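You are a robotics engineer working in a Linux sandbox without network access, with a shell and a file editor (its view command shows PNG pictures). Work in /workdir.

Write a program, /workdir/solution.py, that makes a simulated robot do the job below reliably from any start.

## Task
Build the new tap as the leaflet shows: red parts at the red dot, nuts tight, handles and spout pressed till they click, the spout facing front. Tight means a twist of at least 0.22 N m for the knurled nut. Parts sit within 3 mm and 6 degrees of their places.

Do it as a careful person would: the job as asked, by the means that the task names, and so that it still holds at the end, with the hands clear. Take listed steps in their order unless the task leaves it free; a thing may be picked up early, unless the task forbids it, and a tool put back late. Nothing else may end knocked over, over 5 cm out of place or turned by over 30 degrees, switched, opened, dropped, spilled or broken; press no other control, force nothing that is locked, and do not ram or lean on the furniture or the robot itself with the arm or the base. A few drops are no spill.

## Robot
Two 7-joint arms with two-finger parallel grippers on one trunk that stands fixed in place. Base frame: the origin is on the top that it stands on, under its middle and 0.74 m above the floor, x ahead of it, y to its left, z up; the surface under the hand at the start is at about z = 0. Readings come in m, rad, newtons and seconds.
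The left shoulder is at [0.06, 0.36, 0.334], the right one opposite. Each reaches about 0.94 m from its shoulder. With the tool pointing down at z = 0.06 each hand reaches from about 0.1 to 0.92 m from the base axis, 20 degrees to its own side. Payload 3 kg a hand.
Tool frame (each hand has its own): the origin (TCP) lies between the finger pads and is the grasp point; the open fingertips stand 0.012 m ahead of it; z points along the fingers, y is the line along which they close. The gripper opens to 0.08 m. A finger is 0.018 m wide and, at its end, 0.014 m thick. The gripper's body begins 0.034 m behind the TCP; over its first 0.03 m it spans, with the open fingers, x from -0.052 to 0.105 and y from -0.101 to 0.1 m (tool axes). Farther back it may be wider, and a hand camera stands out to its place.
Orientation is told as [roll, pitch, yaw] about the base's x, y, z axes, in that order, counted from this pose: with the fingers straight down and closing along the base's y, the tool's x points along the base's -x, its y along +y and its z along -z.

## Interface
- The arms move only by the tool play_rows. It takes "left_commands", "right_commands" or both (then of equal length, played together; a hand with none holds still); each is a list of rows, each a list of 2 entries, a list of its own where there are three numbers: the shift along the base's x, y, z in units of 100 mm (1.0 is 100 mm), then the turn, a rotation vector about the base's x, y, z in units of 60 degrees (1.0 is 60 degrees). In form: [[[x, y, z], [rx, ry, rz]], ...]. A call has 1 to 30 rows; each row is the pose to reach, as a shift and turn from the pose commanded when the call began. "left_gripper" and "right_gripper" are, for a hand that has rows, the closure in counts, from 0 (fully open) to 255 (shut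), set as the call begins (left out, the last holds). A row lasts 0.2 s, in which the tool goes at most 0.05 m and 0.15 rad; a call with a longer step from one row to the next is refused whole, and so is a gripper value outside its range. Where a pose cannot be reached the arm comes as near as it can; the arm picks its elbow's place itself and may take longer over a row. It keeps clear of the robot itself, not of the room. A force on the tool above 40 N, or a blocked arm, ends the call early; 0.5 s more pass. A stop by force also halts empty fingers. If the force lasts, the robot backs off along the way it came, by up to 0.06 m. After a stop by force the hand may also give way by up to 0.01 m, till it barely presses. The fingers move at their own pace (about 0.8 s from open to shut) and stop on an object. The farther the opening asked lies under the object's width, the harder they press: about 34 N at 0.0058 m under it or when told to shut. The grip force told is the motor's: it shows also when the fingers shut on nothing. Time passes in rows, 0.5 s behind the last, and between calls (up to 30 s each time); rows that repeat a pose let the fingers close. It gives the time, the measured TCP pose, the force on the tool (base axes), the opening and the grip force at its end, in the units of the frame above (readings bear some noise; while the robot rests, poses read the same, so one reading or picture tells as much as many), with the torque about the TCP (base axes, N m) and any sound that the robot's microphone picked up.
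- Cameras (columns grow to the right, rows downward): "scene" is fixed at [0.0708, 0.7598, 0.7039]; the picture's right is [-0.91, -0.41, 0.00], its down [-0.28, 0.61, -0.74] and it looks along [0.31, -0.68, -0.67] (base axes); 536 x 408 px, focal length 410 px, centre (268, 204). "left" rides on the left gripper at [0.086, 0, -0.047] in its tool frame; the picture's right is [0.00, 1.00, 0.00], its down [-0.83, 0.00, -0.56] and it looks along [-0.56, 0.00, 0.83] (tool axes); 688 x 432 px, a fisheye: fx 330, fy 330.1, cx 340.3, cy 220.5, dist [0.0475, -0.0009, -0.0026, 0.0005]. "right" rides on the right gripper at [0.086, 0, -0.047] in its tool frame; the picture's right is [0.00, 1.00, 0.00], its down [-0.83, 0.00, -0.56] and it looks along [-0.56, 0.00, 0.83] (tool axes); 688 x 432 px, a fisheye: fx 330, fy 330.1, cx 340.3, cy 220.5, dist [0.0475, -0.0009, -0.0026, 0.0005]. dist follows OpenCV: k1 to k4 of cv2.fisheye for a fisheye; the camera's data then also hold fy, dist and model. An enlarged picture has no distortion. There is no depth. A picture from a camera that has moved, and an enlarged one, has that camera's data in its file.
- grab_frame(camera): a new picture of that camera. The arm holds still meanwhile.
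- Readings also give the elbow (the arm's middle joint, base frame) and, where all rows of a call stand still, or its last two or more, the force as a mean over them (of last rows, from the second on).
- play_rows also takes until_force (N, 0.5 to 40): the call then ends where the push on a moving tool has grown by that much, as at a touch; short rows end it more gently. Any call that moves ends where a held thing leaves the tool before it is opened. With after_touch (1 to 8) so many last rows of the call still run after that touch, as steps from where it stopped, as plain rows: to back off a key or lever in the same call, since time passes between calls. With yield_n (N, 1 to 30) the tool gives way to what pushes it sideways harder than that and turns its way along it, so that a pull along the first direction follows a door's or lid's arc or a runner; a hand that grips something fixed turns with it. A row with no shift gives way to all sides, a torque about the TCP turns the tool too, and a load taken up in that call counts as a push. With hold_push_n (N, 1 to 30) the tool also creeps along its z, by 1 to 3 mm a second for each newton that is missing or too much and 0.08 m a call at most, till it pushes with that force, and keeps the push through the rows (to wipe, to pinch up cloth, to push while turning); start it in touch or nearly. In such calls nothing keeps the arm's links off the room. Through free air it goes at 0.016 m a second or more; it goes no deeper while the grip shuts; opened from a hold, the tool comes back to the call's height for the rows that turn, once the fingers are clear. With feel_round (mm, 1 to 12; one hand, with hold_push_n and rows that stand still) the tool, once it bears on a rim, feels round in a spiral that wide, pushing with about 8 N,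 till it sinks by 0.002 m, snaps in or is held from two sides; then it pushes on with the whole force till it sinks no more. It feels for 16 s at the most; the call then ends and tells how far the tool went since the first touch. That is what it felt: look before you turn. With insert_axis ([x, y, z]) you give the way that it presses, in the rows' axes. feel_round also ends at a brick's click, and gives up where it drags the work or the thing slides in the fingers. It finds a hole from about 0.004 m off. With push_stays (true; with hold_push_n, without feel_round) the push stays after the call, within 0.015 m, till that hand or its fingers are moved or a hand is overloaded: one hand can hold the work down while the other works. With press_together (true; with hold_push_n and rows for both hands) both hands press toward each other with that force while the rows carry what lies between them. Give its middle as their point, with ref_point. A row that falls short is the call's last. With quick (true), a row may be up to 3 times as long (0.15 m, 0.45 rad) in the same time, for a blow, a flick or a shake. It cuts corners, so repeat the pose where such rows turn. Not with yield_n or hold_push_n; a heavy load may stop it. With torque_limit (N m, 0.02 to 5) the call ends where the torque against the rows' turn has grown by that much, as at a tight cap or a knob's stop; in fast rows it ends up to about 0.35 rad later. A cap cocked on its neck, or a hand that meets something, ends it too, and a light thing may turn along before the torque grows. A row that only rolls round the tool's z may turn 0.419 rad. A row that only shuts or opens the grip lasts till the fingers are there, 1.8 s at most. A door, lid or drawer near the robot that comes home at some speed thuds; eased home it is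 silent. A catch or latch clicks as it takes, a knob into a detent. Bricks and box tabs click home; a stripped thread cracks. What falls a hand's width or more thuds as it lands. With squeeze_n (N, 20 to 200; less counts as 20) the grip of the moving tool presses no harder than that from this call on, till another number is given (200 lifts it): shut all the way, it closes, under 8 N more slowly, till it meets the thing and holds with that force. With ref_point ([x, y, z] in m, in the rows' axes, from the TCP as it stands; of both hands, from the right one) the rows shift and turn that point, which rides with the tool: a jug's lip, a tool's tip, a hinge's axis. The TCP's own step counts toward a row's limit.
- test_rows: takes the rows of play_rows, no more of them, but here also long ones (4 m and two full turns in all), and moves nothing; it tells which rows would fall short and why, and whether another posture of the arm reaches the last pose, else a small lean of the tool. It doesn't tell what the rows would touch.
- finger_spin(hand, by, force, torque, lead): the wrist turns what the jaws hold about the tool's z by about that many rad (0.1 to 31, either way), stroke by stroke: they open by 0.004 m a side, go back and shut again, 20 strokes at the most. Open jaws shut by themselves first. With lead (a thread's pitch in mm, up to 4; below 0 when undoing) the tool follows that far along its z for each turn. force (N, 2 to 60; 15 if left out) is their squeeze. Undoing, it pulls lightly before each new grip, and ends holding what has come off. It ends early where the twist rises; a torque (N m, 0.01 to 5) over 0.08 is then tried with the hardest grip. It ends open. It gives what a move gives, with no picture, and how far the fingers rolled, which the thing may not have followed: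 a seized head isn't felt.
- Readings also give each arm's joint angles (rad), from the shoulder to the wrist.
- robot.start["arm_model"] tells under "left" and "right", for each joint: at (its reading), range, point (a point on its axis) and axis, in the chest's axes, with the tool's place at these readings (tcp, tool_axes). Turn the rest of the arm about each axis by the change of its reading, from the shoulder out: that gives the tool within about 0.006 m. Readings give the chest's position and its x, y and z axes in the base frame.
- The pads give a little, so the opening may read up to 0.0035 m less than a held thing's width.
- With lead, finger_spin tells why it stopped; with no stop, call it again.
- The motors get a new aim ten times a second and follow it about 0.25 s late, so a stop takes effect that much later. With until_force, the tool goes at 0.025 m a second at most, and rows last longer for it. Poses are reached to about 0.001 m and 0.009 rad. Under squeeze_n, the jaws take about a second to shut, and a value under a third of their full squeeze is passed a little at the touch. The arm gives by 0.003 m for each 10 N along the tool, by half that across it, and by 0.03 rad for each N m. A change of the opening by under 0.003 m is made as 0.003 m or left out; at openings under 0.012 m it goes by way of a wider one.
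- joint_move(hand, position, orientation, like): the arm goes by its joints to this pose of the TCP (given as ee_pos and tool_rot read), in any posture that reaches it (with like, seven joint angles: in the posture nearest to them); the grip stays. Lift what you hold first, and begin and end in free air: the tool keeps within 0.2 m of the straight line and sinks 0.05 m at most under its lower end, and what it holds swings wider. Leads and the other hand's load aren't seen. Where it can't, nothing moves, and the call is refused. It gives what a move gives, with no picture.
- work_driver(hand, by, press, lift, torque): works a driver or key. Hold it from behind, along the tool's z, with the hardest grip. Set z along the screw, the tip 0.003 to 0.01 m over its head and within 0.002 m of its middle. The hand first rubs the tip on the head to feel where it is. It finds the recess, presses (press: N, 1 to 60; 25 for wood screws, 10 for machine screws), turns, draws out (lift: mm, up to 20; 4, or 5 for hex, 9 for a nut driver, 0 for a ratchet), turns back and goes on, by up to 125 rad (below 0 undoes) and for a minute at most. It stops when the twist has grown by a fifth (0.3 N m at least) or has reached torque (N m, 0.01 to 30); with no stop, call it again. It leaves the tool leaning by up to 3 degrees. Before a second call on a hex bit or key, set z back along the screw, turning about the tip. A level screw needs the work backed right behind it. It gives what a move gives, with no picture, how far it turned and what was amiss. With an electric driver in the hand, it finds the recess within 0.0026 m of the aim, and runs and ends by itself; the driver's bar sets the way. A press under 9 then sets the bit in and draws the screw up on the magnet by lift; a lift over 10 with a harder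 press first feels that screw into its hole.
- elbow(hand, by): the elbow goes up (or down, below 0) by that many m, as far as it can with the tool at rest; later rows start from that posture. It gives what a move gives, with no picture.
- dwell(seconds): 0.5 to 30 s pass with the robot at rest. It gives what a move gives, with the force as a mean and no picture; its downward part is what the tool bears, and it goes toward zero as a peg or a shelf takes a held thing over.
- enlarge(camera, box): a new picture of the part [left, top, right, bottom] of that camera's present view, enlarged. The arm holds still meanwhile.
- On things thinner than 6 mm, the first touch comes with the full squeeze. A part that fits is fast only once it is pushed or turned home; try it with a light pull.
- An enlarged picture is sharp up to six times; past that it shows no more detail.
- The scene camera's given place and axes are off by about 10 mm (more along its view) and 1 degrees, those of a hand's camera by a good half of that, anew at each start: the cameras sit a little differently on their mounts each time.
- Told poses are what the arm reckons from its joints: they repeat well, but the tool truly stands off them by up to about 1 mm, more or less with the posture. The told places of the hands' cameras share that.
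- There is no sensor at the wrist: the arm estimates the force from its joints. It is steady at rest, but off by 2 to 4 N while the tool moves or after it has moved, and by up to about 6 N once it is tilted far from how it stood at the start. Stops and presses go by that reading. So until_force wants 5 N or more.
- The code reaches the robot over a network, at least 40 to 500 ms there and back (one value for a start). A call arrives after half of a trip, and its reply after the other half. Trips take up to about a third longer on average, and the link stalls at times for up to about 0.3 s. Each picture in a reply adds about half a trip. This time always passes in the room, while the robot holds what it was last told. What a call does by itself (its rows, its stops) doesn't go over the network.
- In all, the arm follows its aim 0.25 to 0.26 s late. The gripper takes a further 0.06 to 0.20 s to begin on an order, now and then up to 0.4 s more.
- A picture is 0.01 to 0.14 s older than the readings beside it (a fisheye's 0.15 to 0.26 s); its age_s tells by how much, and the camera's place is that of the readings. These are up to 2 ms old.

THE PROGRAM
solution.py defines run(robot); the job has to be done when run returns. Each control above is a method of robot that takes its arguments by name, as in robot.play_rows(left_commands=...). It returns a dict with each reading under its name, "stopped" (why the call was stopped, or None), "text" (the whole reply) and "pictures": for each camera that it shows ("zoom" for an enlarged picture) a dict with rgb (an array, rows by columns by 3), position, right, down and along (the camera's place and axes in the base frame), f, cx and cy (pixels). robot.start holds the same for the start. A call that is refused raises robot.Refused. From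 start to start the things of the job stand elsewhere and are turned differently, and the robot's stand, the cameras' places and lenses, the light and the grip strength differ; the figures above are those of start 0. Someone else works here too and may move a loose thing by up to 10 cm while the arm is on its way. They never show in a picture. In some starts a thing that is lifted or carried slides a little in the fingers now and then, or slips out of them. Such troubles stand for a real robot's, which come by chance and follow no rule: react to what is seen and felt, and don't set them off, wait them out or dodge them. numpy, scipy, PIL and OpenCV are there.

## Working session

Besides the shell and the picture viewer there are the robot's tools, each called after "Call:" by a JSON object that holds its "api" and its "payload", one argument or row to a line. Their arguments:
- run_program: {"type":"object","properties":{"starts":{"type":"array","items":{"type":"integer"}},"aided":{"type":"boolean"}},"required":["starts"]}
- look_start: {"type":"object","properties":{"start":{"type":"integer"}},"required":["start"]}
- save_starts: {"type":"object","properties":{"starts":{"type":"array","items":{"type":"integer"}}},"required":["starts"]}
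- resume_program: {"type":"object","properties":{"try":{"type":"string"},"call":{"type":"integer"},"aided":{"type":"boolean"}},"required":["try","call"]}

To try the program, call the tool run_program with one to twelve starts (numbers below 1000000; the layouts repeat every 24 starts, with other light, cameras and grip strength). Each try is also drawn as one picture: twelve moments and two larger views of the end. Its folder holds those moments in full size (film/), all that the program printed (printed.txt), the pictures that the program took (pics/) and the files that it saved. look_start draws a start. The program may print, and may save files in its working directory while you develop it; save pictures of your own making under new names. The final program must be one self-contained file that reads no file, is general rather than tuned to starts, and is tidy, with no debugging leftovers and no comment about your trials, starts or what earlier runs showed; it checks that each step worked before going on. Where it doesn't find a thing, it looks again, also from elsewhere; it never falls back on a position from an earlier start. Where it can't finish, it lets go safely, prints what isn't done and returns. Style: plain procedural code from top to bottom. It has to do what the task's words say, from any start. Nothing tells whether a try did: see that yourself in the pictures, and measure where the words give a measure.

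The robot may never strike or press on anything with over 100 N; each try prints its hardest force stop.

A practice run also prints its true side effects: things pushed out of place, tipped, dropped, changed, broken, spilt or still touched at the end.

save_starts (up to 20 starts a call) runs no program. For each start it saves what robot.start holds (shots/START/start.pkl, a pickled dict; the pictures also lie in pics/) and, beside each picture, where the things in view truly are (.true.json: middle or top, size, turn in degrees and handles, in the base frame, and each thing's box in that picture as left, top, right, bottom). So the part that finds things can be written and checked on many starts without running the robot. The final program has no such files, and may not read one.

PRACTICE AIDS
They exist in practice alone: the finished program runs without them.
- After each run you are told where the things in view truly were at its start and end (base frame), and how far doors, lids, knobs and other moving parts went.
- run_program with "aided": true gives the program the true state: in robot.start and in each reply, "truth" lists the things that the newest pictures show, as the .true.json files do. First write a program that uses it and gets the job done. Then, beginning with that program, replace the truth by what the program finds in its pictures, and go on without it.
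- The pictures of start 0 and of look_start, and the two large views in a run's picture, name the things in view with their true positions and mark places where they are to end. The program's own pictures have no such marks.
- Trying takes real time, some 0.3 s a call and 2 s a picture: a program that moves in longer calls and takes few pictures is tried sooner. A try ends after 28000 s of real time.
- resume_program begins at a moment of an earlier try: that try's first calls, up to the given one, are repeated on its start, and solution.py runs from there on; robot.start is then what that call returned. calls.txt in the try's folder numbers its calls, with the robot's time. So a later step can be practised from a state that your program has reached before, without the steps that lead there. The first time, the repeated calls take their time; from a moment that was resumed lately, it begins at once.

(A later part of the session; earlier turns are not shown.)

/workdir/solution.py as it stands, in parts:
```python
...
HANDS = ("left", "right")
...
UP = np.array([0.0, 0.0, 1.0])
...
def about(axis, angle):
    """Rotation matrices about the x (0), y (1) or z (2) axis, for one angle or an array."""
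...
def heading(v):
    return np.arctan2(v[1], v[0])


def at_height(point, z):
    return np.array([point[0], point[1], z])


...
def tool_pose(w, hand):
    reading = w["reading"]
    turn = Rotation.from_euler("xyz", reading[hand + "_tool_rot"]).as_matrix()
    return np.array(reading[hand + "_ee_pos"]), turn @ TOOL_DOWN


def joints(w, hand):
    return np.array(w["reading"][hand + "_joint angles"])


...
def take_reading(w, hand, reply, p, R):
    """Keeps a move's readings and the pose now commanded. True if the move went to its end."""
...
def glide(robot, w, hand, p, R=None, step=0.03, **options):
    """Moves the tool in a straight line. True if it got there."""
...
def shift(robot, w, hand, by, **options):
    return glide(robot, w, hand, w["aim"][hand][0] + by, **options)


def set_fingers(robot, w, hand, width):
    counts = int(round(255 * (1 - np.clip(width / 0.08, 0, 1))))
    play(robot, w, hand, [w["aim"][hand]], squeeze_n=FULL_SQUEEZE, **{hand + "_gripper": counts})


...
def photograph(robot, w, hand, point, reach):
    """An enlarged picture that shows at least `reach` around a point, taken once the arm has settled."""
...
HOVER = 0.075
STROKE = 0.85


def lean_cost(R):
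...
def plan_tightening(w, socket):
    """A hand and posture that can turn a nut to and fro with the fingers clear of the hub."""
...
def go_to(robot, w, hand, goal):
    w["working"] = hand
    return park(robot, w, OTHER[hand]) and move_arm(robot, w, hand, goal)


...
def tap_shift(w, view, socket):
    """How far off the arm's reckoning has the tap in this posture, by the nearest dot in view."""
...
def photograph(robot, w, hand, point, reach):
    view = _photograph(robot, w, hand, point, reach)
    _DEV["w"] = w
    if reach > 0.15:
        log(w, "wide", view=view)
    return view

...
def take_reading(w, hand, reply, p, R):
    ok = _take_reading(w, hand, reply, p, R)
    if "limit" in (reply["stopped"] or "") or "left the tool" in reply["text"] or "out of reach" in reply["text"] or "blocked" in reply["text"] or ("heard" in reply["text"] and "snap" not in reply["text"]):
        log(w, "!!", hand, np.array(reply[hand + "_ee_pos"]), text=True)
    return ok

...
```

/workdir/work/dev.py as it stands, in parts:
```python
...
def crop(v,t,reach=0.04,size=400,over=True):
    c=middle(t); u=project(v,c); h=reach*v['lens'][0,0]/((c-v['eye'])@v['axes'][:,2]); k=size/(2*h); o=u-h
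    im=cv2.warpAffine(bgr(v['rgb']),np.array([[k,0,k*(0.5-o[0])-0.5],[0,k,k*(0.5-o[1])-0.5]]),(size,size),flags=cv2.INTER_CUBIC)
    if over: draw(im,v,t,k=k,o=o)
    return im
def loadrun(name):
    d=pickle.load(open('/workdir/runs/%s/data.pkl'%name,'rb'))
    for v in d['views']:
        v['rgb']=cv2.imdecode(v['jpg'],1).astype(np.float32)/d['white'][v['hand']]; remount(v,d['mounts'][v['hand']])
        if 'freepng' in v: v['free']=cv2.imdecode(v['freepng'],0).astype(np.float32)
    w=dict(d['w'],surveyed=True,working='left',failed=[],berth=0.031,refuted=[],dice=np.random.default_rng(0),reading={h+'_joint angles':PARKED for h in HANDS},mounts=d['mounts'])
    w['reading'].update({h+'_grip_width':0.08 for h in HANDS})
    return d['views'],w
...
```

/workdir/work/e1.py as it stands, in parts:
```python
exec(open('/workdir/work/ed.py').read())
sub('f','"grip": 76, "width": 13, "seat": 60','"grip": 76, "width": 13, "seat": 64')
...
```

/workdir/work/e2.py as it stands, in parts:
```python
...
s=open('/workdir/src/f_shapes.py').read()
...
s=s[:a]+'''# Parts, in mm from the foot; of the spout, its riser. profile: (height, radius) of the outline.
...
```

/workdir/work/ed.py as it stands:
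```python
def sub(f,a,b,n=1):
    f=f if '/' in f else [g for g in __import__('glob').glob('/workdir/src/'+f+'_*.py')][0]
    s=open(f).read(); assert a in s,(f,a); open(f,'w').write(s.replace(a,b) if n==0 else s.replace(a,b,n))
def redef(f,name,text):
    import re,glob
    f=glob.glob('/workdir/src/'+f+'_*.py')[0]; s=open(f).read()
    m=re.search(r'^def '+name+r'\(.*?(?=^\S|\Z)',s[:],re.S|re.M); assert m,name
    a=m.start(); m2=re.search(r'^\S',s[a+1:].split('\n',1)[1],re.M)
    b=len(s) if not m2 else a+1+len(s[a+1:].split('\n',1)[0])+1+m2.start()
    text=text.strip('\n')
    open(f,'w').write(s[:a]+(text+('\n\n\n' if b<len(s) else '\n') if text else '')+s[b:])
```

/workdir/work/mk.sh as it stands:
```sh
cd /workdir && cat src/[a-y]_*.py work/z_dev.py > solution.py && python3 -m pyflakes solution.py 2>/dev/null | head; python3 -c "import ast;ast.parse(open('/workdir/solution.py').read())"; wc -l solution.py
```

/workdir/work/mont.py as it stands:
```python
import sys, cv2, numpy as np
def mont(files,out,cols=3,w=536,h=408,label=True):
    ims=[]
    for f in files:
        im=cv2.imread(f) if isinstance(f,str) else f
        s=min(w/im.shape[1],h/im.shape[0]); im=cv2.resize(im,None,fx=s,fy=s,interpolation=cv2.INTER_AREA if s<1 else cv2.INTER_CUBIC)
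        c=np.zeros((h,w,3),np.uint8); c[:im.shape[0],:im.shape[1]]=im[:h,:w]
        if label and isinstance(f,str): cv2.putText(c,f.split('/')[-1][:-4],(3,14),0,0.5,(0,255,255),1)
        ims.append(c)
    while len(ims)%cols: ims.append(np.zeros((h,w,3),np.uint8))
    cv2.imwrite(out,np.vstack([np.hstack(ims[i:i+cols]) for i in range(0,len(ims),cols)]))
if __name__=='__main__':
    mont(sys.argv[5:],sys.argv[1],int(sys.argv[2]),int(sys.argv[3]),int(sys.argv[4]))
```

```bash
cd /workdir && grep -h "stroke" runs/034_start62/log.txt | cut -c1-120; for f in runs/034*/log.txt runs/029*/log.txt; do grep stroke $f | awk '{printf "%s:%s:%s ", $3,$4,$7}'; echo; done; python3 - <<'E'
exec(open('work/dev.py').read())
V,w=loadrun('034_start62')
ims=[crop(V[i],V[i]['thing'],0.05,450,False) for i in (20,23,30)]
cv2.imwrite('work/m62.png',np.hstack(ims))
E
```

```text
346 stroke 10 -0.59 0.0351 (94.0, [0.079, 0.094])
356 stroke 11 -0.85 0.0343 (-3.0, [0.078, 0.093])
365 stroke 12 -0.07 0.0343 (-46.0, [0.078, 0.093])
372 stroke 13 0.85 0.0351 (-46.0, [0.078, 0.093])
376 stroke 14 0.83 0.0351 (-46.0, [0.078, 0.093])
423 stroke 1 0.35 0.0354 (144.0, [0.082, 0.097])
430 stroke 2 0.33 0.0351 (114.0, [0.082, 0.097])
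437 stroke 3 0.38 0.0351 (87.0, [0.082, 0.097])
12:0.64:[0.078, 13:0.75:[0.078, 14:0.74:[0.078, 12:0.49:[0.078, 13:0.49:[0.078, 14:-0.85:[0.078, 15:0.82:[0.078, 16:0.83:[0.078, 17:0.83:[0.078, 
12:0.67:[0.078, 13:0.71:[0.078, 14:0.68:[0.078, 12:0.74:[0.078, 13:0.74:[0.078, 14:0.73:[0.078, 
12:0.6:[0.078, 13:0.86:[0.078, 14:0.59:[0.078, 12:0.67:[0.078, 13:0.64:[0.078, 14:0.82:[0.078, 
10:-0.59:[0.079, 11:-0.85:[0.078, 12:-0.07:[0.078, 13:0.85:[0.078, 14:0.83:[0.078, 1:0.35:[0.082, 2:0.33:[0.082, 3:0.38:[0.082, 
12:0.54:[0.078, 13:0.84:[0.078, 14:0.53:[0.078, 11:-0.58:[0.078, 12:0.31:[0.078, 13:0.83:[0.078, 
1:-0.67:[0.082, 2:-0.85:[0.082, 3:-0.85:[0.081, 7:-0.37:[0.08, 8:-0.25:[0.08, 9:-0.85:[0.079, 10:-0.85:[0.079, 12:-0.63:[0.078, 13:0.82:[0.078, 14:0.7:[0.078, 9:-0.28:[0.079, 10:-0.85:[0.079, 11:-0.85:[0.078, 12:-0.12:[0.078, 13:0.82:[0.078, 14:0.83:[0.078, 
12:0.61:[0.078, 13:0.67:[0.078, 14:0.68:[0.078, 12:0.65:[0.078, 13:0.74:[0.078, 14:0.62:[0.078, 
3:-0.72:[0.081, 4:-0.85:[0.081, 5:-0.85:[0.081, 12:0.28:[0.078, 13:0.77:[0.078, 14:0.73:[0.078, 2:0.29:[0.082, 3:-0.85:[0.082, 4:-0.85:[0.081, 12:-0.76:[0.078, 13:0.82:[0.078, 14:0.8:[0.078, 
12:-0.57:[0.078, 13:0.48:[0.078, 14:0.82:[0.078, 12:0.5:[0.078, 13:-0.84:[0.078, 14:-0.84:[0.078, 16:0.84:[0.078, 17:0.84:[0.078, 18:0.45:[0.078, 
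12:0.66:[0.078, 13:0.75:[0.078, 14:0.73:[0.078, 12:0.7:[0.078, 13:0.65:[0.078, 14:0.63:[0.078, 
12:0.49:[0.078, 13:0.78:[0.078, 14:0.5:[0.078, 12:0.69:[0.078, 13:0.74:[0.078, 14:0.14:[0.078, 
7:0.47:[0.08, 8:-0.86:[0.08, 9:-0.86:[0.079, 12:-0.84:[0.078, 13:0.71:[0.078, 14:0.67:[0.078, 4:-0.72:[0.081, 5:-0.85:[0.08, 6:-0.85:[0.08, 9:0.47:[0.079, 10:-0.85:[0.079, 11:-0.85:[0.078, 12:-0.72:[0.078, 13:0.86:[0.078, 14:0.85:[0.078, 
```

View /workdir/work/m62.png

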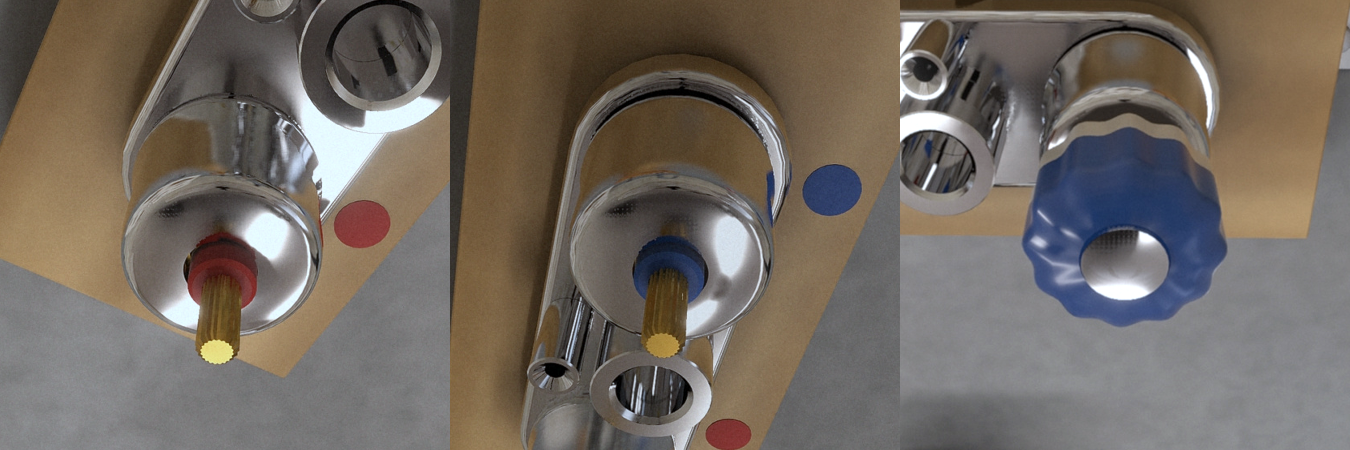

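```bash
cd /workdir && awk '$2>410 && $2<426' runs/034_start62/calls.txt | tr '\n' ';'; grep "PLAN nut blue" -A7 runs/034_start62/log.txt | cut -c1-90
cat > work/x_tq.py <<'E'

def log(*a, **k): pass
def run(robot):
    np.set_printoptions(precision=2, suppress=True, linewidth=250)
    w = {"reading": robot.start, "clicked": False}
    w["aim"] = {hand: tool_pose(w, hand) for hand in HANDS}
    hand = min(HANDS, key=lambda h: w["aim"][h][0][2])
    p, R = w["aim"][hand]
    def st():
        r = w["reading"]
        return "%.2f T%.2f F%.0f" % (Rotation.from_matrix(tool_pose(w, hand)[1] @ R.T).as_rotvec()[2], r[hand + "_torque"][2], np.linalg.norm(r[hand + "_ft_force"][:2]))
    out = open("out.txt", "w")
    print(hand, p, joints(w, hand), file=out)
    for i in range(16):
        level = p - min(0.0003 * i, 0.0035) * UP
        glide(robot, w, hand, level, about(2, STROKE) @ R); s = [st()]
        set_fingers(robot, w, hand, 0.0); s.append(st())
        glide(robot, w, hand, level, about(2, STROKE - 0.2) @ R); s.append(st())
        glide(robot, w, hand, level - 0.0004 * UP, about(2, -STROKE) @ R, torque_limit=0.6); s.append(st())
        set_fingers(robot, w, hand, 0.044); s.append(st())
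        n = [(t["yaw"], t["foot_top_z"][0]) for t in w["reading"]["truth"] if "nut" in t["name"] and np.hypot(*(t["centre"] - p)[:2]) < 0.01]
        print(i, " | ".join(s), n, "crack" in w["reading"]["text"], file=out)
    print(w["reading"]["truth"][:0], [t["centre"] for t in w["reading"]["truth"] if "nut" in t["name"]], p.tolist(), file=out)
    out.close()
E
cat src/[a-y]_*.py work/x_tq.py > solution.py
```

```text
202 410.2 s joint_move;203 411.3 s play_rows;204 412.6 s dwell;205 412.9 s enlarge;206 416.1 s play_rows;207 418.3 s play_rows;208 420.3 s play_rows;209 422.9 s play_rows;210 424.1 s play_rows;211 425.7 s play_rows;379 PLAN nut blue ('right', 0.2, None, None, 0.0)
385 close 0.52 err[-0.2 -0.2  0.5] #15
391 gripped 0.0351 32.5 hand:err[-0.2 -0.2  0.5]
393 lifted 0.0351 hand:err[ 0.4 -0.7 -0.2]
398 over [-0.1  0.1  0. ] hand:err[ 0.5 -0.1  0.4] #16
399 aligned hand:err[ 0.4 -0.3 -0.2]
404 lowered 0.3 hand:err[-0.1 -0.3 -0.3]
408 FITTED nut 0.4 0 err[ 0.  -0.4  0. ] #17
```

Call:
{"api": "resume_program", "payload": {
  "try": "034_start62",
  "call": 206,
  "aided": true
}}

```text
start 62: the program ran to its end; ended at 588 s after 80 calls; force stops 0; side effects: none; picture: runs/035_start62/film.png
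truly, at the start (base frame, m): red valve middle [0.189, 0.283, 0.03], turned -105.0 degrees; chrome shroud middle [0.359, 0.347, 0.018], turned 66.0 degrees; blue valve middle [0.127, 0.126, 0.03], turned 78.0 degrees; chrome shroud middle [0.413, -0.023, 0.018], turned -95.0 degrees; lift rod middle [0.407, -0.179, 0.046], turned -106.0 degrees; knurled nut middle [0.179, 0.141, 0.008], turned -172.0 degrees; red tap handle middle [0.173, -0.275, 0.016], turned -86.0 degrees; knurled nut middle [0.421, 0.153, 0.008], turned -70.0 degrees; blue tap handle middle [0.113, -0.16, 0.016], turned -180.0 degrees; curved spout middle [0.37, -0.303, 0.083], turned -16.0 degrees; leaflet middle [0.598, 0.04, 0.133], turned -87.0 degrees; parts block middle [0.392, -0.226, 0.014], turned -106.0 degrees
truly, at the end (base frame, m): red valve middle [0.286, 0.009, 0.094], turned -165.0 degrees; chrome shroud middle [0.359, 0.347, 0.018], turned 66.0 degrees; blue valve middle [0.292, -0.092, 0.094], turned 49.0 degrees; chrome shroud middle [0.413, -0.023, 0.018], turned -95.0 degrees; lift rod middle [0.407, -0.179, 0.046], turned -106.0 degrees; knurled nut middle [0.291, -0.092, 0.086], turned 167.0 degrees; red tap handle middle [0.173, -0.275, 0.016], turned -86.0 degrees; knurled nut middle [0.286, 0.01, 0.086], turned -29.0 degrees; blue tap handle middle [0.113, -0.16, 0.016], turned -180.0 degrees; curved spout middle [0.37, -0.303, 0.083], turned -16.0 degrees; parts block middle [0.392, -0.226, 0.014], turned -106.0 degrees; leaflet middle [0.598, 0.04, 0.133], turned -87.0 degrees
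```

```bash
cd /workdir && cat runs/035_start62/out.txt
```

```text
right [ 0.29 -0.09  0.1 ] [ 1.12 -0.03 -0.27  2.87 -0.03  0.3  -0.73]
0 0.86 T0.17 F1 | 0.85 T0.17 F2 | 0.66 T-0.11 F2 | -0.85 T0.18 F1 | -0.85 T0.17 F1 [(76.0, 0.082)] False
1 0.85 T0.12 F1 | 0.85 T0.14 F2 | 0.65 T0.33 F2 | -0.85 T-0.02 F1 | -0.85 T-0.04 F1 [(-22.0, 0.082)] False
2 0.85 T-0.07 F2 | 0.85 T-0.04 F2 | 0.65 T0.09 F1 | -0.85 T0.02 F2 | -0.85 T-0.02 F2 [(-119.0, 0.081)] False
3 0.86 T0.03 F2 | 0.85 T0.00 F2 | 0.65 T-0.04 F0 | -0.85 T0.05 F2 | -0.85 T0.09 F2 [(143.0, 0.081)] False
4 0.85 T0.08 F2 | 0.85 T0.09 F2 | 0.66 T0.07 F1 | -0.85 T-0.07 F0 | -0.85 T-0.06 F0 [(46.0, 0.08)] False
5 0.85 T0.17 F2 | 0.85 T0.18 F3 | 0.65 T0.11 F3 | -0.85 T0.07 F1 | -0.85 T0.09 F2 [(-51.0, 0.08)] False
6 0.86 T0.18 F3 | 0.85 T0.17 F3 | 0.66 T0.04 F3 | -0.85 T0.25 F2 | -0.85 T0.25 F2 [(-149.0, 0.08)] False
7 0.85 T0.02 F2 | 0.85 T0.05 F2 | 0.65 T0.18 F3 | -0.85 T-0.01 F2 | -0.85 T0.02 F2 [(114.0, 0.079)] False
8 0.86 T0.06 F1 | 0.86 T-0.01 F2 | 0.65 T-0.04 F3 | -0.85 T-0.20 F3 | -0.85 T-0.14 F2 [(17.0, 0.079)] False
9 0.85 T0.15 F2 | 0.85 T0.07 F3 | 0.66 T-0.01 F1 | -0.84 T0.17 F1 | -0.84 T0.21 F1 [(-80.0, 0.078)] False
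10 0.86 T0.16 F2 | 0.85 T0.15 F5 | 0.65 T0.10 F4 | -0.85 T0.15 F1 | -0.85 T0.11 F1 [(-178.0, 0.078)] False
11 0.86 T-0.05 F2 | 0.86 T-0.04 F4 | 0.66 T0.30 F2 | 0.45 T-0.02 F1 | 0.45 T0.16 F1 [(169.0, 0.078)] False
12 0.86 T0.13 F3 | 0.85 T0.12 F3 | 0.66 T0.20 F2 | -0.05 T-0.02 F0 | -0.04 T0.07 F1 [(168.0, 0.078)] False
13 0.85 T0.19 F1 | 0.85 T0.16 F2 | 0.66 T0.42 F1 | -0.84 T0.27 F0 | -0.85 T0.08 F1 [(168.0, 0.078)] False
14 0.85 T0.08 F4 | 0.85 T0.11 F5 | 0.65 T0.34 F1 | -0.84 T0.26 F1 | -0.85 T0.12 F2 [(168.0, 0.078)] False
15 0.85 T0.04 F3 | 0.85 T0.12 F3 | 0.66 T0.09 F1 | 0.47 T0.22 F3 | 0.47 T0.15 F2 [(167.0, 0.078)] False
[] [[0.291, -0.092, 0.086], [0.286, 0.01, 0.086]] [0.2913, -0.0917, 0.1022]
```

```bash
cd /workdir && cat > work/x_tq.py <<'E'

def log(*a, **k): pass
def run(robot):
    np.set_printoptions(precision=3, suppress=True, linewidth=250)
    w = {"reading": robot.start, "clicked": False}
    w["aim"] = {hand: tool_pose(w, hand) for hand in HANDS}
    hand = min(HANDS, key=lambda h: w["aim"][h][0][2])
    p, R = w["aim"][hand]
    R = about(2, STROKE) @ R
    out = open("out.txt", "w")
    for width, dz in ((0.044, 0), (0, 0), (0, 0), (0, -0.005), (0, -0.005)):
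        glide(robot, w, hand, p + dz * UP, about(2, STROKE) @ R)
        set_fingers(robot, w, hand, width)
        T, L = [], []
        for a in np.linspace(STROKE, -STROKE, 13)[1:]:
            glide(robot, w, hand, p + dz * UP, about(2, a) @ R)
            T.append(w["reading"][hand + "_torque"][2]); L.append(Rotation.from_matrix(tool_pose(w, hand)[1] @ R.T).as_rotvec()[2] - a)
        print(width, dz, "T", np.array(T), "mean %.2f lag %.4f" % (np.mean(T), np.mean(L)), file=out)
        set_fingers(robot, w, hand, 0.044)
    for k in range(3):
        glide(robot, w, hand, p, R)
        r = robot.finger_spin(hand=hand, by=0.4, force=30, torque=0.3, lead=1.5)
        take_reading(w, hand, r, p, R); w["aim"][hand] = tool_pose(w, hand)
        print(r["time_s"], Rotation.from_matrix(tool_pose(w, hand)[1] @ R.T).as_rotvec()[2], [l[:260] for l in r["text"].split("\n") if not l.startswith(("left_", "right_", "time_s", "chest", "left joints", "right joints", "truth"))], file=out)
    out.close()
E
cat src/[a-y]_*.py work/x_tq.py > solution.py; tail -1 runs/035_start62/calls.txt
```

```text
286 588.2 s play_rows
```

Call:
{"api": "resume_program", "payload": {
  "try": "035_start62",
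  "call": 286,
  "aided": true
}}

```text
start 62: the program ran to its end; ended at 745 s after 81 calls; force stops 0; side effects: none; picture: runs/036_start62/film.png
truly, at the start (base frame, m): red valve middle [0.189, 0.283, 0.03], turned -105.0 degrees; chrome shroud middle [0.359, 0.347, 0.018], turned 66.0 degrees; blue valve middle [0.127, 0.126, 0.03], turned 78.0 degrees; chrome shroud middle [0.413, -0.023, 0.018], turned -95.0 degrees; lift rod middle [0.407, -0.179, 0.046], turned -106.0 degrees; knurled nut middle [0.179, 0.141, 0.008], turned -172.0 degrees; red tap handle middle [0.173, -0.275, 0.016], turned -86.0 degrees; knurled nut middle [0.421, 0.153, 0.008], turned -70.0 degrees; blue tap handle middle [0.113, -0.16, 0.016], turned -180.0 degrees; curved spout middle [0.37, -0.303, 0.083], turned -16.0 degrees; leaflet middle [0.598, 0.04, 0.133], turned -87.0 degrees; parts block middle [0.392, -0.226, 0.014], turned -106.0 degrees
truly, at the end (base frame, m): red valve middle [0.286, 0.009, 0.094], turned -165.0 degrees; chrome shroud middle [0.359, 0.347, 0.018], turned 66.0 degrees; blue valve middle [0.292, -0.092, 0.094], turned 48.0 degrees; chrome shroud middle [0.413, -0.023, 0.018], turned -95.0 degrees; lift rod middle [0.407, -0.179, 0.046], turned -106.0 degrees; knurled nut middle [0.291, -0.092, 0.086], turned 163.0 degrees; red tap handle middle [0.173, -0.275, 0.016], turned -86.0 degrees; knurled nut middle [0.286, 0.01, 0.086], turned -29.0 degrees; blue tap handle middle [0.113, -0.16, 0.016], turned -180.0 degrees; curved spout middle [0.37, -0.303, 0.083], turned -16.0 degrees; parts block middle [0.392, -0.226, 0.014], turned -106.0 degrees; leaflet middle [0.598, 0.04, 0.133], turned -87.0 degrees
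```

```bash
cd /workdir && cat runs/036_start62/out.txt
```

```text
0.044 0 T [ 0.46  0.72  0.34  0.35  0.4   0.34  0.12  0.17  0.06  0.15 -0.05  0.05] mean 0.26 lag 0.0013
0 0 T [0.65 0.48 0.36 0.05 0.84 0.49 0.53 0.44 0.54 0.32 0.17 0.75] mean 0.47 lag 0.0090
0 0 T [0.63 0.34 0.38 0.05 0.7  0.56 0.46 0.14 0.56 0.34 0.25 0.63] mean 0.42 lag 0.0078
0 -0.005 T [0.55 0.53 0.44 0.   0.75 0.54 0.13 0.12 0.7  0.57 0.32 0.09] mean 0.40 lag 0.0081
0 -0.005 T [0.5  0.7  0.37 0.29 0.75 0.49 0.13 0.12 0.68 0.43 0.35 0.07] mean 0.41 lag 0.0050
708.7 -0.37501387430285277 ['fingers rolled: 0.227', 'strokes: 2', 'stopped: the twist at the wrist rose to the torque asked for']
729.9 0.030034937215321956 ['stopped: the force on the tool changed by as much as was asked; the commanded pose is now the measured one', 'fingers rolled: 0.0', 'strokes: 1']
744.8 -0.4640000000000006 ['fingers rolled: 0.017', 'strokes: 2', 'stopped: the twist at the wrist rose to the torque asked for']
```

```bash
cd /workdir && python3 - <<'E'
exec(open('work/ed.py').read())
sub('h','STROKE = 0.85\n','STROKE = 0.85\nTHREAD_ANGLE = 21.0\n')
redef('j','tighten','''
def turn_nut(robot, w, hand, p, R):
    """One stroke on a nut. Where the twist rises, it goes a little on, as hard as the pads can. Gives angle and stop."""
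    glide(robot, w, hand, p, about(2, STROKE) @ R)
    set_fingers(robot, w, hand, 0.0)
    stopped = not glide(robot, w, hand, p - 0.0004 * UP, about(2, -STROKE) @ R, torque_limit=0.32)
    end = max(heading(tool_pose(w, hand)[1] @ R[0]) - 0.55, -STROKE)
    if stopped:
        glide(robot, w, hand, p, about(2, end) @ R)
    set_fingers(robot, w, hand, 0.044)
    return STROKE - end, stopped


def tighten(robot, w, socket):
    """Turns a nut down its whole thread, till it has stopped the hand twice in a row. True if it has."""
    plan = plan_tightening(w, socket)
    if plan is None or not go_to(robot, w, plan["hand"], plan["hover"]):
        return False
    hand = plan["hand"]
    set_fingers(robot, w, hand, 0.044)
    p = plan["p"] + tap_shift(w, photograph(robot, w, hand, plan["p"] - 0.03 * UP, 0.1), socket)
    glide(robot, w, hand, p, step=0.005, until_force=7)
    turned, stops, tight = 0.0, [], False
    while len(stops) < 30 and not tight:
        angle, stopped = turn_nut(robot, w, hand, p - 0.0035 * min(turned / THREAD_ANGLE, 1) * UP, plan["R"])
        turned, stops = turned + angle, stops + [stopped]
        tight = turned > THREAD_ANGLE and all(stops[-2:])
        log(w, "stroke", len(stops), round(turned, 1), 0, nut=socket, quiet=not any(stops[-2:]))
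    shift(robot, w, hand, HOVER * UP)
    for thing in w["things"]:
        if (thing["kind"], thing["state"], thing["socket"]) == ("nut", "fitted", socket):
            thing["foot"] = at_height(thing["foot"], 0.078)
    return tight
''')
E
cat > work/x_tq.py <<'E'

def log(*a, **k): pass
def run(robot):
    np.set_printoptions(precision=3, suppress=True, linewidth=250)
    w = {"reading": robot.start, "clicked": False}
    w["aim"] = {hand: tool_pose(w, hand) for hand in HANDS}
    hand = min(HANDS, key=lambda h: w["aim"][h][0][2])
    p, R = w["aim"][hand]
    out = open("out.txt", "w")
    nut = lambda: [(t["yaw"], t["foot_top_z"][0]) for t in w["reading"]["truth"] if "nut" in t["name"] and np.hypot(*(t["centre"] - p)[:2]) < 0.01]
    turned, stops, tight = 0.0, [], False
    while len(stops) < 30 and not tight:
        angle, stopped = turn_nut(robot, w, hand, p - 0.0035 * min(turned / THREAD_ANGLE, 1) * UP, R)
        turned, stops = turned + angle, stops + [stopped]
        tight = turned > THREAD_ANGLE and all(stops[-2:])
        if stopped: print(len(stops), round(turned, 2), nut(), file=out)
    p = p - 0.0035 * UP
    for tq in (0.25, 0.25, 0.35):
        glide(robot, w, hand, p, R)
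        r = robot.finger_spin(hand=hand, by=0.4, force=30, torque=tq, lead=1.5)
        take_reading(w, hand, r, p, R); w["aim"][hand] = tool_pose(w, hand)
        print(tq, nut(), [l[:70] for l in r["text"].split("\n") if l.startswith(("stop", "fingers", "heard"))], file=out)
    set_fingers(robot, w, hand, 0.044)
    for width in (0.044, 0):
        glide(robot, w, hand, p, about(2, STROKE) @ R)
        set_fingers(robot, w, hand, width)
        T, L = [], []
        for a in np.linspace(STROKE, -STROKE, 14)[1:]:
            glide(robot, w, hand, p, about(2, a) @ R)
            T.append(w["reading"][hand + "_torque"][2]); L.append(Rotation.from_matrix(tool_pose(w, hand)[1] @ R.T).as_rotvec()[2] - a)
        print(width, "T", np.array(T), "mean %.2f" % np.mean(T), "lag", np.round(np.array(L)*1000), nut(), file=out)
        set_fingers(robot, w, hand, 0.044)
    out.close()
E
cat src/[a-y]_*.py work/x_tq.py > solution.py
```

```text
(no output)
```

Call:
{"api": "resume_program", "payload": {
  "try": "034_start62",
  "call": 206,
  "aided": true
}}

```text
start 62: the program ran to its end; ended at 645 s after 104 calls; force stops 0; side effects: none; picture: runs/037_start62/film.png
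truly, at the start (base frame, m): red valve middle [0.189, 0.283, 0.03], turned -105.0 degrees; chrome shroud middle [0.359, 0.347, 0.018], turned 66.0 degrees; blue valve middle [0.127, 0.126, 0.03], turned 78.0 degrees; chrome shroud middle [0.413, -0.023, 0.018], turned -95.0 degrees; lift rod middle [0.407, -0.179, 0.046], turned -106.0 degrees; knurled nut middle [0.179, 0.141, 0.008], turned -172.0 degrees; red tap handle middle [0.173, -0.275, 0.016], turned -86.0 degrees; knurled nut middle [0.421, 0.153, 0.008], turned -70.0 degrees; blue tap handle middle [0.113, -0.16, 0.016], turned -180.0 degrees; curved spout middle [0.37, -0.303, 0.083], turned -16.0 degrees; leaflet middle [0.598, 0.04, 0.133], turned -87.0 degrees; parts block middle [0.392, -0.226, 0.014], turned -106.0 degrees
truly, at the end (base frame, m): red valve middle [0.286, 0.009, 0.094], turned -165.0 degrees; chrome shroud middle [0.359, 0.347, 0.018], turned 66.0 degrees; blue valve middle [0.292, -0.092, 0.094], turned 49.0 degrees; chrome shroud middle [0.413, -0.023, 0.018], turned -95.0 degrees; lift rod middle [0.407, -0.179, 0.046], turned -106.0 degrees; knurled nut middle [0.291, -0.092, 0.086], turned 167.0 degrees; red tap handle middle [0.173, -0.275, 0.016], turned -86.0 degrees; knurled nut middle [0.286, 0.01, 0.086], turned -29.0 degrees; blue tap handle middle [0.113, -0.16, 0.016], turned -180.0 degrees; curved spout middle [0.37, -0.303, 0.083], turned -16.0 degrees; parts block middle [0.392, -0.226, 0.014], turned -106.0 degrees; leaflet middle [0.598, 0.04, 0.133], turned -87.0 degrees
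```

```bash
cd /workdir && cat runs/037_start62/out.txt
```

```text
2 3.23 [(-12.0, 0.082)]
12 19.4 [(168.0, 0.078)]
13 19.98 [(168.0, 0.078)]
14 20.53 [(168.0, 0.078)]
15 21.11 [(168.0, 0.078)]
0.25 [(168.0, 0.078)] ['fingers rolled: 0.0', 'stopped: the twist at the wrist rose to the torque asked for']
0.25 [(168.0, 0.078)] ['fingers rolled: 0.017', 'stopped: the twist at the wrist rose to the torque asked for']
0.35 [(168.0, 0.078)] ['fingers rolled: 0.017', 'stopped: the twist at the wrist rose to the torque asked for']
0.044 T [ 0.25  0.14 -0.15 -0.03  0.08  0.16  0.07  0.14  0.24  0.11  0.03  0.09 -0.1 ] mean 0.08 lag [-7.  1. -1. -4. -8. -7. -3. -6.  1. -1. -4. -7. -3.] [(168.0, 0.078)]
0 T [ 0.47  0.42  0.77  0.73  0.58  0.3   0.74  0.64  0.34 -0.07  0.72  0.63  0.38] mean 0.51 lag [ 7.  2. 20. 10.  7. -0. 20.  8.  3. -3. 19. 12.  2.] [(167.0, 0.078)]
```

```bash
cd /workdir && sh work/mk.sh
```

```text
1816 solution.py
```

Call:
{"api": "run_program", "payload": {
  "starts": [65,66,67,68,69,70,71],
  "aided": true
}}

```text
start 65: the program ran to its end; ended at 705 s after 426 calls; force stops 1, the hardest at 54 N; side effects: none; picture: runs/038_start65/film.png
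truly, at the start (base frame, m): red valve middle [0.373, -0.089, 0.03], turned 66.0 degrees; chrome shroud middle [0.458, 0.078, 0.018], turned 76.0 degrees; blue valve middle [0.414, -0.016, 0.03], turned 176.0 degrees; chrome shroud middle [0.115, -0.163, 0.018], turned -72.0 degrees; lift rod middle [0.45, -0.381, 0.046], turned -76.0 degrees; knurled nut middle [0.208, -0.012, 0.008], turned -123.0 degrees; red tap handle middle [0.226, -0.561, 0.016], turned -76.0 degrees; knurled nut middle [0.397, 0.039, 0.008], turned -80.0 degrees; blue tap handle middle [0.395, -0.267, 0.016], turned -115.0 degrees; curved spout middle [0.48, -0.506, 0.083], turned 14.0 degrees; leaflet middle [0.646, -0.293, 0.133], turned -90.0 degrees; parts block middle [0.46, -0.428, 0.014], turned -76.0 degrees
truly, at the end (base frame, m): red valve middle [0.317, -0.175, 0.094], turned 51.0 degrees; chrome shroud middle [0.317, -0.176, 0.082], turned -43.0 degrees; blue valve middle [0.322, -0.277, 0.094], turned 161.0 degrees; chrome shroud middle [0.322, -0.277, 0.082], turned 18.0 degrees; lift rod middle [0.339, -0.227, 0.104], turned 73.0 degrees; red tap handle middle [0.317, -0.175, 0.124], turned -31.0 degrees; knurled nut middle [0.317, -0.175, 0.085], turned -26.0 degrees; blue tap handle middle [0.322, -0.277, 0.124], turned -118.0 degrees; curved spout middle [0.273, -0.23, 0.144], turned -86.0 degrees
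The tap is built.

start 66: the program ran to its end; ended at 776 s after 409 calls; force stops 0; side effects: none; picture: runs/038_start66/film.png
truly, at the start (base frame, m): red valve middle [0.207, 0.131, 0.03], turned 47.0 degrees; chrome shroud middle [0.427, 0.377, 0.018], turned -53.0 degrees; chrome shroud middle [0.411, 0.16, 0.018], turned 103.0 degrees; lift rod middle [0.453, -0.096, 0.046], turned -117.0 degrees; knurled nut middle [0.344, 0.369, 0.008], turned -105.0 degrees; red tap handle middle [0.18, -0.128, 0.016], turned -64.0 degrees; knurled nut middle [0.318, 0.567, 0.008], turned 74.0 degrees; blue tap handle middle [0.233, -0.041, 0.016], turned -63.0 degrees; curved spout middle [0.393, -0.211, 0.083], turned -27.0 degrees; leaflet middle [0.603, 0.177, 0.133], turned -86.0 degrees; parts block middle [0.43, -0.139, 0.014], turned -117.0 degrees
truly, at the end (base frame, m): red valve middle [0.282, 0.203, 0.094], turned 32.0 degrees; chrome shroud middle [0.282, 0.202, 0.082], turned -113.0 degrees; chrome shroud middle [0.29, 0.101, 0.082], turned 118.0 degrees; lift rod middle [0.304, 0.153, 0.104], turned -42.0 degrees; knurled nut middle [0.282, 0.202, 0.086], turned -80.0 degrees; red tap handle middle [0.282, 0.203, 0.124], turned -35.0 degrees; knurled nut middle [0.29, 0.101, 0.086], turned -36.0 degrees; blue tap handle middle [0.289, 0.101, 0.124], turned -64.0 degrees; curved spout middle [0.239, 0.149, 0.144], turned -87.0 degrees
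The tap is built.

start 67: the program ran to its end; ended at 841 s after 487 calls; force stops 0; side effects: none; picture: runs/038_start67/film.png
truly, at the start (base frame, m): red valve middle [0.397, 0.273, 0.03], turned -129.0 degrees; chrome shroud middle [0.109, 0.014, 0.018], turned -32.0 degrees; blue valve middle [0.319, 0.493, 0.03], turned 80.0 degrees; chrome shroud middle [0.18, 0.432, 0.018], turned -125.0 degrees; lift rod middle [0.401, 0.0, 0.046], turned -118.0 degrees; knurled nut middle [0.268, 0.299, 0.008], turned 137.0 degrees; red tap handle middle [0.143, -0.158, 0.016], turned -68.0 degrees; knurled nut middle [0.357, 0.355, 0.008], turned 89.0 degrees; blue tap handle middle [0.247, -0.173, 0.016], turned 1.0 degrees; curved spout middle [0.34, -0.114, 0.083], turned -27.0 degrees; leaflet middle [0.593, 0.093, 0.133], turned -90.0 degrees; parts block middle [0.378, -0.042, 0.014], turned -117.0 degrees
truly, at the end (base frame, m): red valve middle [0.277, 0.157, 0.094], turned -158.0 degrees; chrome shroud middle [0.277, 0.054, 0.082], turned -48.0 degrees; blue valve middle [0.277, 0.055, 0.094], turned -37.0 degrees; chrome shroud middle [0.277, 0.157, 0.082], turned -171.0 degrees; lift rod middle [0.297, 0.104, 0.104], turned 137.0 degrees; knurled nut middle [0.277, 0.055, 0.086], turned 133.0 degrees; red tap handle middle [0.277, 0.157, 0.124], turned -115.0 degrees; knurled nut middle [0.277, 0.157, 0.085], turned 55.0 degrees; blue tap handle middle [0.277, 0.055, 0.124], turned -60.0 degrees; curved spout middle [0.23, 0.106, 0.144], turned -90.0 degrees
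The tap is built.

start 68: the program ran to its end; ended at 880 s after 438 calls; force stops 0; side effects: none; picture: runs/038_start68/film.png
truly, at the start (base frame, m): red valve middle [0.226, 0.295, 0.03], turned 129.0 degrees; blue valve middle [0.359, 0.354, 0.03], turned -156.0 degrees; chrome shroud middle [0.453, 0.308, 0.018], turned -41.0 degrees; lift rod middle [0.373, -0.187, 0.046], turned -99.0 degrees; knurled nut middle [0.288, 0.196, 0.008], turned -83.0 degrees; red tap handle middle [0.204, -0.267, 0.016], turned -105.0 degrees; knurled nut middle [0.287, 0.353, 0.008], turned 112.0 degrees; blue tap handle middle [0.158, -0.155, 0.016], turned 175.0 degrees; curved spout middle [0.352, -0.314, 0.083], turned -9.0 degrees; leaflet middle [0.561, 0.011, 0.133], turned -97.0 degrees; parts block middle [0.364, -0.235, 0.014], turned -99.0 degrees
truly, at the end (base frame, m): red valve middle [0.275, 0.035, 0.094], turned 99.0 degrees; chrome shroud middle [0.277, -0.067, 0.082], turned -77.0 degrees; blue valve middle [0.277, -0.066, 0.094], turned 144.0 degrees; chrome shroud middle [0.276, 0.036, 0.082], turned -41.0 degrees; lift rod middle [0.296, -0.015, 0.104], turned 50.0 degrees; knurled nut middle [0.276, 0.035, 0.086], turned -88.0 degrees; red tap handle middle [0.275, 0.035, 0.124], turned -75.0 degrees; knurled nut middle [0.277, -0.067, 0.086], turned -151.0 degrees; blue tap handle middle [0.277, -0.066, 0.124], turned -170.0 degrees; curved spout middle [0.229, -0.016, 0.144], turned -89.0 degrees
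The tap is built.

start 69: the program ran to its end; ended at 745 s after 431 calls; force stops 0; side effects: none; picture: runs/038_start69/film.png
truly, at the start (base frame, m): red valve middle [0.253, 0.378, 0.03], turned -162.0 degrees; chrome shroud middle [0.38, 0.177, 0.018], turned -173.0 degrees; blue valve middle [0.263, -0.014, 0.03], turned 45.0 degrees; chrome shroud middle [0.403, 0.381, 0.018], turned 74.0 degrees; lift rod middle [0.364, -0.155, 0.046], turned -115.0 degrees; knurled nut middle [0.378, 0.269, 0.008], turned 98.0 degrees; red tap handle middle [0.212, -0.159, 0.016], turned -122.0 degrees; knurled nut middle [0.505, 0.483, 0.008], turned -48.0 degrees; blue tap handle middle [0.138, -0.099, 0.016], turned -68.0 degrees; curved spout middle [0.308, -0.272, 0.083], turned -25.0 degrees; leaflet middle [0.613, 0.115, 0.133], turned -92.0 degrees; parts block middle [0.342, -0.199, 0.014], turned -115.0 degrees
truly, at the end (base frame, m): chrome shroud middle [0.291, 0.061, 0.082], turned -127.0 degrees; chrome shroud middle [0.301, 0.162, 0.082], turned 44.0 degrees; lift rod middle [0.318, 0.108, 0.104], turned 35.0 degrees; knurled nut middle [0.292, 0.06, 0.086], turned 16.0 degrees; red tap handle middle [0.301, 0.162, 0.124], turned -92.0 degrees; knurled nut middle [0.301, 0.162, 0.086], turned -101.0 degrees; blue tap handle middle [0.291, 0.061, 0.124], turned -128.0 degrees; curved spout middle [0.25, 0.116, 0.144], turned -96.0 degrees
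The tap is built.

start 70: the program ran to its end; ended at 867 s after 408 calls; force stops 0; side effects: none; picture: runs/038_start70/film.png
truly, at the start (base frame, m): red valve middle [0.478, 0.177, 0.03], turned -102.0 degrees; chrome shroud middle [0.206, 0.078, 0.018], turned 167.0 degrees; blue valve middle [0.106, 0.064, 0.03], turned -118.0 degrees; chrome shroud middle [0.318, 0.358, 0.018], turned -9.0 degrees; lift rod middle [0.426, -0.098, 0.046], turned -80.0 degrees; knurled nut middle [0.231, 0.202, 0.008], turned 27.0 degrees; red tap handle middle [0.15, -0.074, 0.016], turned -69.0 degrees; knurled nut middle [0.375, 0.301, 0.008], turned -12.0 degrees; blue tap handle middle [0.208, -0.004, 0.016], turned 38.0 degrees; curved spout middle [0.447, -0.225, 0.083], turned 10.0 degrees; parts block middle [0.433, -0.146, 0.014], turned -80.0 degrees; leaflet middle [0.649, 0.108, 0.133], turned -93.0 degrees
truly, at the end (base frame, m): red valve middle [0.321, 0.16, 0.094], turned -147.0 degrees; chrome shroud middle [0.313, 0.059, 0.082], turned -163.0 degrees; chrome shroud middle [0.322, 0.16, 0.082], turned 22.0 degrees; lift rod middle [0.426, -0.098, 0.046], turned -80.0 degrees; knurled nut middle [0.322, 0.16, 0.086], turned 115.0 degrees; red tap handle middle [0.321, 0.16, 0.124], turned -158.0 degrees; knurled nut middle [0.313, 0.059, 0.086], turned -75.0 degrees; blue tap handle middle [0.313, 0.059, 0.124], turned -38.0 degrees; curved spout middle [0.447, -0.225, 0.083], turned 10.0 degrees
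Not done: rod rod, spout spout

start 71: the program ran to its end; ended at 713 s after 411 calls; force stops 0; side effects: none; picture: runs/038_start71/film.png
truly, at the start (base frame, m): red valve middle [0.272, 0.394, 0.03], turned -142.0 degrees; chrome shroud middle [0.073, 0.152, 0.018], turned -127.0 degrees; blue valve middle [0.392, 0.065, 0.03], turned -47.0 degrees; chrome shroud middle [0.402, 0.207, 0.018], turned 154.0 degrees; lift rod middle [0.463, -0.218, 0.046], turned -89.0 degrees; knurled nut middle [0.245, 0.128, 0.008], turned -69.0 degrees; red tap handle middle [0.287, -0.336, 0.016], turned 76.0 degrees; knurled nut middle [0.337, 0.313, 0.008], turned -65.0 degrees; blue tap handle middle [0.339, -0.228, 0.016], turned -55.0 degrees; curved spout middle [0.465, -0.348, 0.083], turned 1.0 degrees; leaflet middle [0.63, 0.002, 0.133], turned -90.0 degrees; parts block middle [0.463, -0.267, 0.014], turned -89.0 degrees
truly, at the end (base frame, m): chrome shroud middle [0.32, -0.08, 0.082], turned 157.0 degrees; blue valve middle [0.32, -0.08, 0.094], turned -3.0 degrees; chrome shroud middle [0.313, 0.022, 0.082], turned 34.0 degrees; lift rod middle [0.336, -0.03, 0.104], turned -28.0 degrees; red tap handle middle [0.314, 0.022, 0.124], turned 91.0 degrees; knurled nut middle [0.32, -0.08, 0.085], turned -68.0 degrees; blue tap handle middle [0.32, -0.08, 0.124], turned -130.0 degrees; curved spout middle [0.27, -0.033, 0.144], turned -86.0 degrees
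The tap is built.
```

```bash
cd /workdir && python3 work/show.py 038 10 150; for f in runs/038*/log.txt; do grep stroke $f | awk '{printf "%s:%s:%s ", $3,$4,$6}' | tr -d '(,'; echo; done
```

```text
== 038_start65
== 038_start66
[rod rod] 718 FITTED rod 0.25 0 err[-2.3 -0.1 -0. ] tilt2/0.0 #34
[spout spout] 758 pressed 22 -2.1 18.9 hand:err[-1.9 1.3 3.5] tilt0/0.5 yaw-177.0/-175.6 F[2.7, 0.0, -0.9]
[spout spout] 763 pressed 29 snap -7.1 22.2 hand:err[-2.7 2.4 7. ] yaw-177.0/-175.6 F[6.1, -5.5, -2.8]
== 038_start67
[shroud red] 507 PLAN shroud red ('left', 2.2, True, None, 0.9)
[shroud red] 540 OFFWAY left [-0.42 0. 0.42 -0. 0. 0. -0. ]
[shroud red] 543 OFFWAY left [-0.84 -0. 0.84 0. 0. -0. -0. ]
[shroud blue] 594 PLAN shroud blue ('right', 1.7, True, None, 0.8)
[handle red] 677 missed 0.0 err[-61.1 69.7 0.5]
== 038_start68
[valve red] 112 REFUSED right [ 1.38 -0.3 -0.3 2.74 -0.13 0.69 -3.28] [ 0.91 0.72 0.47 1.68 -0.42 0.84 -1.32]
[shroud blue] 607 PLAN shroud blue ('left', 2.6, True, True, 0.8)
[shroud blue] 652 close 0.46 err[ 239.1 -185.7 64. ] #21
[handle red] 706 REFUSED left [ 0.85 0.06 0.25 2.47 -0.03 0.6 -0.96] [ 1.13 0.63 0.19 1.81 0.12 0.77 -1.92]
== 038_start69
[nut red] 175 missed 0.0 err[68.7 33.2 0.5]
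== 038_start70
[rod rod] 608 block 0.5 err[ 1.2 -5.8 0. ] yaw-80.0/-79.7 #30
[rod rod] 610 close 0.08 err[ 2.9 -5.6 0. ] tilt3/2.9 #31
[rod rod] 617 PLAN rod rod None
[rod rod] 653 PLAN rod rod None
== 038_start71
[rod rod] 663 FITTED rod 0.21 0 err[-0.7 -2.4 -0. ] tilt4/0.0 #34
12:19.4:-26.0 13:20.0:-26.0 14:20.6:-26.0 15:21.2:-26.0 12:19.5:173.0 13:20.3:172.0 14:21.2:172.0 
12:19.6:-79.0 13:20.2:-79.0 14:20.7:-80.0 15:21.3:-80.0 12:19.4:-35.0 13:20.2:-35.0 14:21.0:-36.0 
12:19.5:55.0 13:20.2:55.0 14:20.9:55.0 15:21.6:55.0 11:18.7:146.0 12:19.5:133.0 13:20.1:133.0 14:20.7:133.0 15:21.3:133.0 
12:19.4:-87.0 13:19.9:-88.0 14:20.5:-88.0 15:21.1:-88.0 12:19.3:-150.0 13:20.0:-151.0 14:20.6:-151.0 15:21.3:-151.0 
12:19.4:-100.0 13:20.1:-100.0 14:20.8:-101.0 15:21.6:-101.0 12:19.4:17.0 13:20.2:17.0 14:20.9:17.0 15:21.7:16.0 
12:19.4:115.0 13:20.0:115.0 14:20.7:115.0 15:21.3:115.0 12:19.4:-75.0 13:20.2:-75.0 14:21.0:-75.0 
12:19.6:-161.0 13:20.5:-161.0 14:21.3:-162.0 12:19.5:-68.0 13:20.4:-68.0 14:21.2:-68.0 
```

```bash
cd /workdir && grep -h -A14 "PLAN spout" runs/038*/log.txt | grep -E "pressed (2|3)|snap" | cut -c1-75; grep -A22 "PLAN rod" runs/038_start70/log.txt | grep -v wide | cut -c1-110 | head -20;  python3 - <<'E'
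exec(open('work/dev.py').read())
V,w=loadrun('038_start70')
ims=[crop(V[30],V[30]['thing'],0.12,600),crop(V[31],V[31]['thing'],0.06,600)]
cv2.imwrite('work/m70.png',np.hstack(ims))
E
```

```text
691 pressed 22  -1.4 17.7 hand:err[-1.4 -0.9  2.5] tilt1/0.1 yaw-176.0/-177
693 !! right [ 0.31  -0.227  0.184] heard: snap stops so far: 1, the hardes
694 pressed 29 snap -2.9 28.7 hand:err[-0.9 -0.2  2.7] tilt0/0.5 yaw-176.0/
758 pressed 22  -2.1 18.9 hand:err[-1.9  1.3  3.5] tilt0/0.5 yaw-177.0/-175
763 pressed 29 snap -7.1 22.2 hand:err[-2.7  2.4  7. ] yaw-177.0/-175.6 F[6
831 pressed 22 snap -0.8 21.1 hand:err[0.  0.1 0.7] yaw-180.0/-179.9 F[-1.0
869 pressed 22 snap -0.1 20.2 hand:err[-1.7  1.1  0.1] yaw-179.0/-179.4 F[1
735 pressed 22 snap -1.4 21.2 hand:err[-0.7  1.4  1.5] yaw-186.0/174.5 F[0.
702 pressed 22 snap -0.1 26.4 hand:err[-0.6  0.1  0.2] yaw-176.0/-176.0 F[1
603 PLAN rod rod ('right', 0.2, None, None, 0.0)
608 block 0.5 err[ 1.2 -5.8  0. ] yaw-80.0/-79.7 #30
610 close 0.08 err[ 2.9 -5.6  0. ] tilt3/2.9 #31
610 search
617 guess rod 0.41 err[-56.   78.8  40.7] tilt3/86.0  0.0 True
617 guess rod 0.31 err[  28.7 -240.8   40.7] tilt3/86.0  -0.0 True
617 guess rod 0.3 err[-51.4 140.3  40.7] tilt3/86.0  0.0 True
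617 guess rod 0.3 err[-46.4  41.2  40.7] tilt3/86.0  0.0 False
617 guess rod 0.28 err[143.6 -87.7  40.7] tilt3/86.0  -0.0 True
617 guess rod 0.26 err[ 83.6 -83.2  40.7] tilt3/86.0  -0.0 True
617 guess rod 0.25 err[  34.  -197.2   40.7] tilt3/86.0  0.0 True
617 guess rod 0.25 err[  35.5 -188.9   40.7] tilt3/86.0  0.0 True
617 guess rod 0.24 err[-120.5 -231.7   40.7] tilt3/86.0  -0.0 True
617 guess rod 0.16 err[-176.8   16.5   40.7] tilt3/86.0  -0.0 True
617 PLAN rod rod None
617 search
653 guess rod 0.35 err[-28.9 134.3  40.7] tilt3/86.0  0.0 True
653 guess rod 0.3 err[-47.7  55.4  40.7] tilt3/86.0  -0.0 True
653 guess rod 0.3 err[-47.7  55.4  40.7] tilt3/86.0  -0.0 True
653 guess rod 0.26 err[ 85.  -80.9  40.7] tilt3/86.0  0.0 True
```

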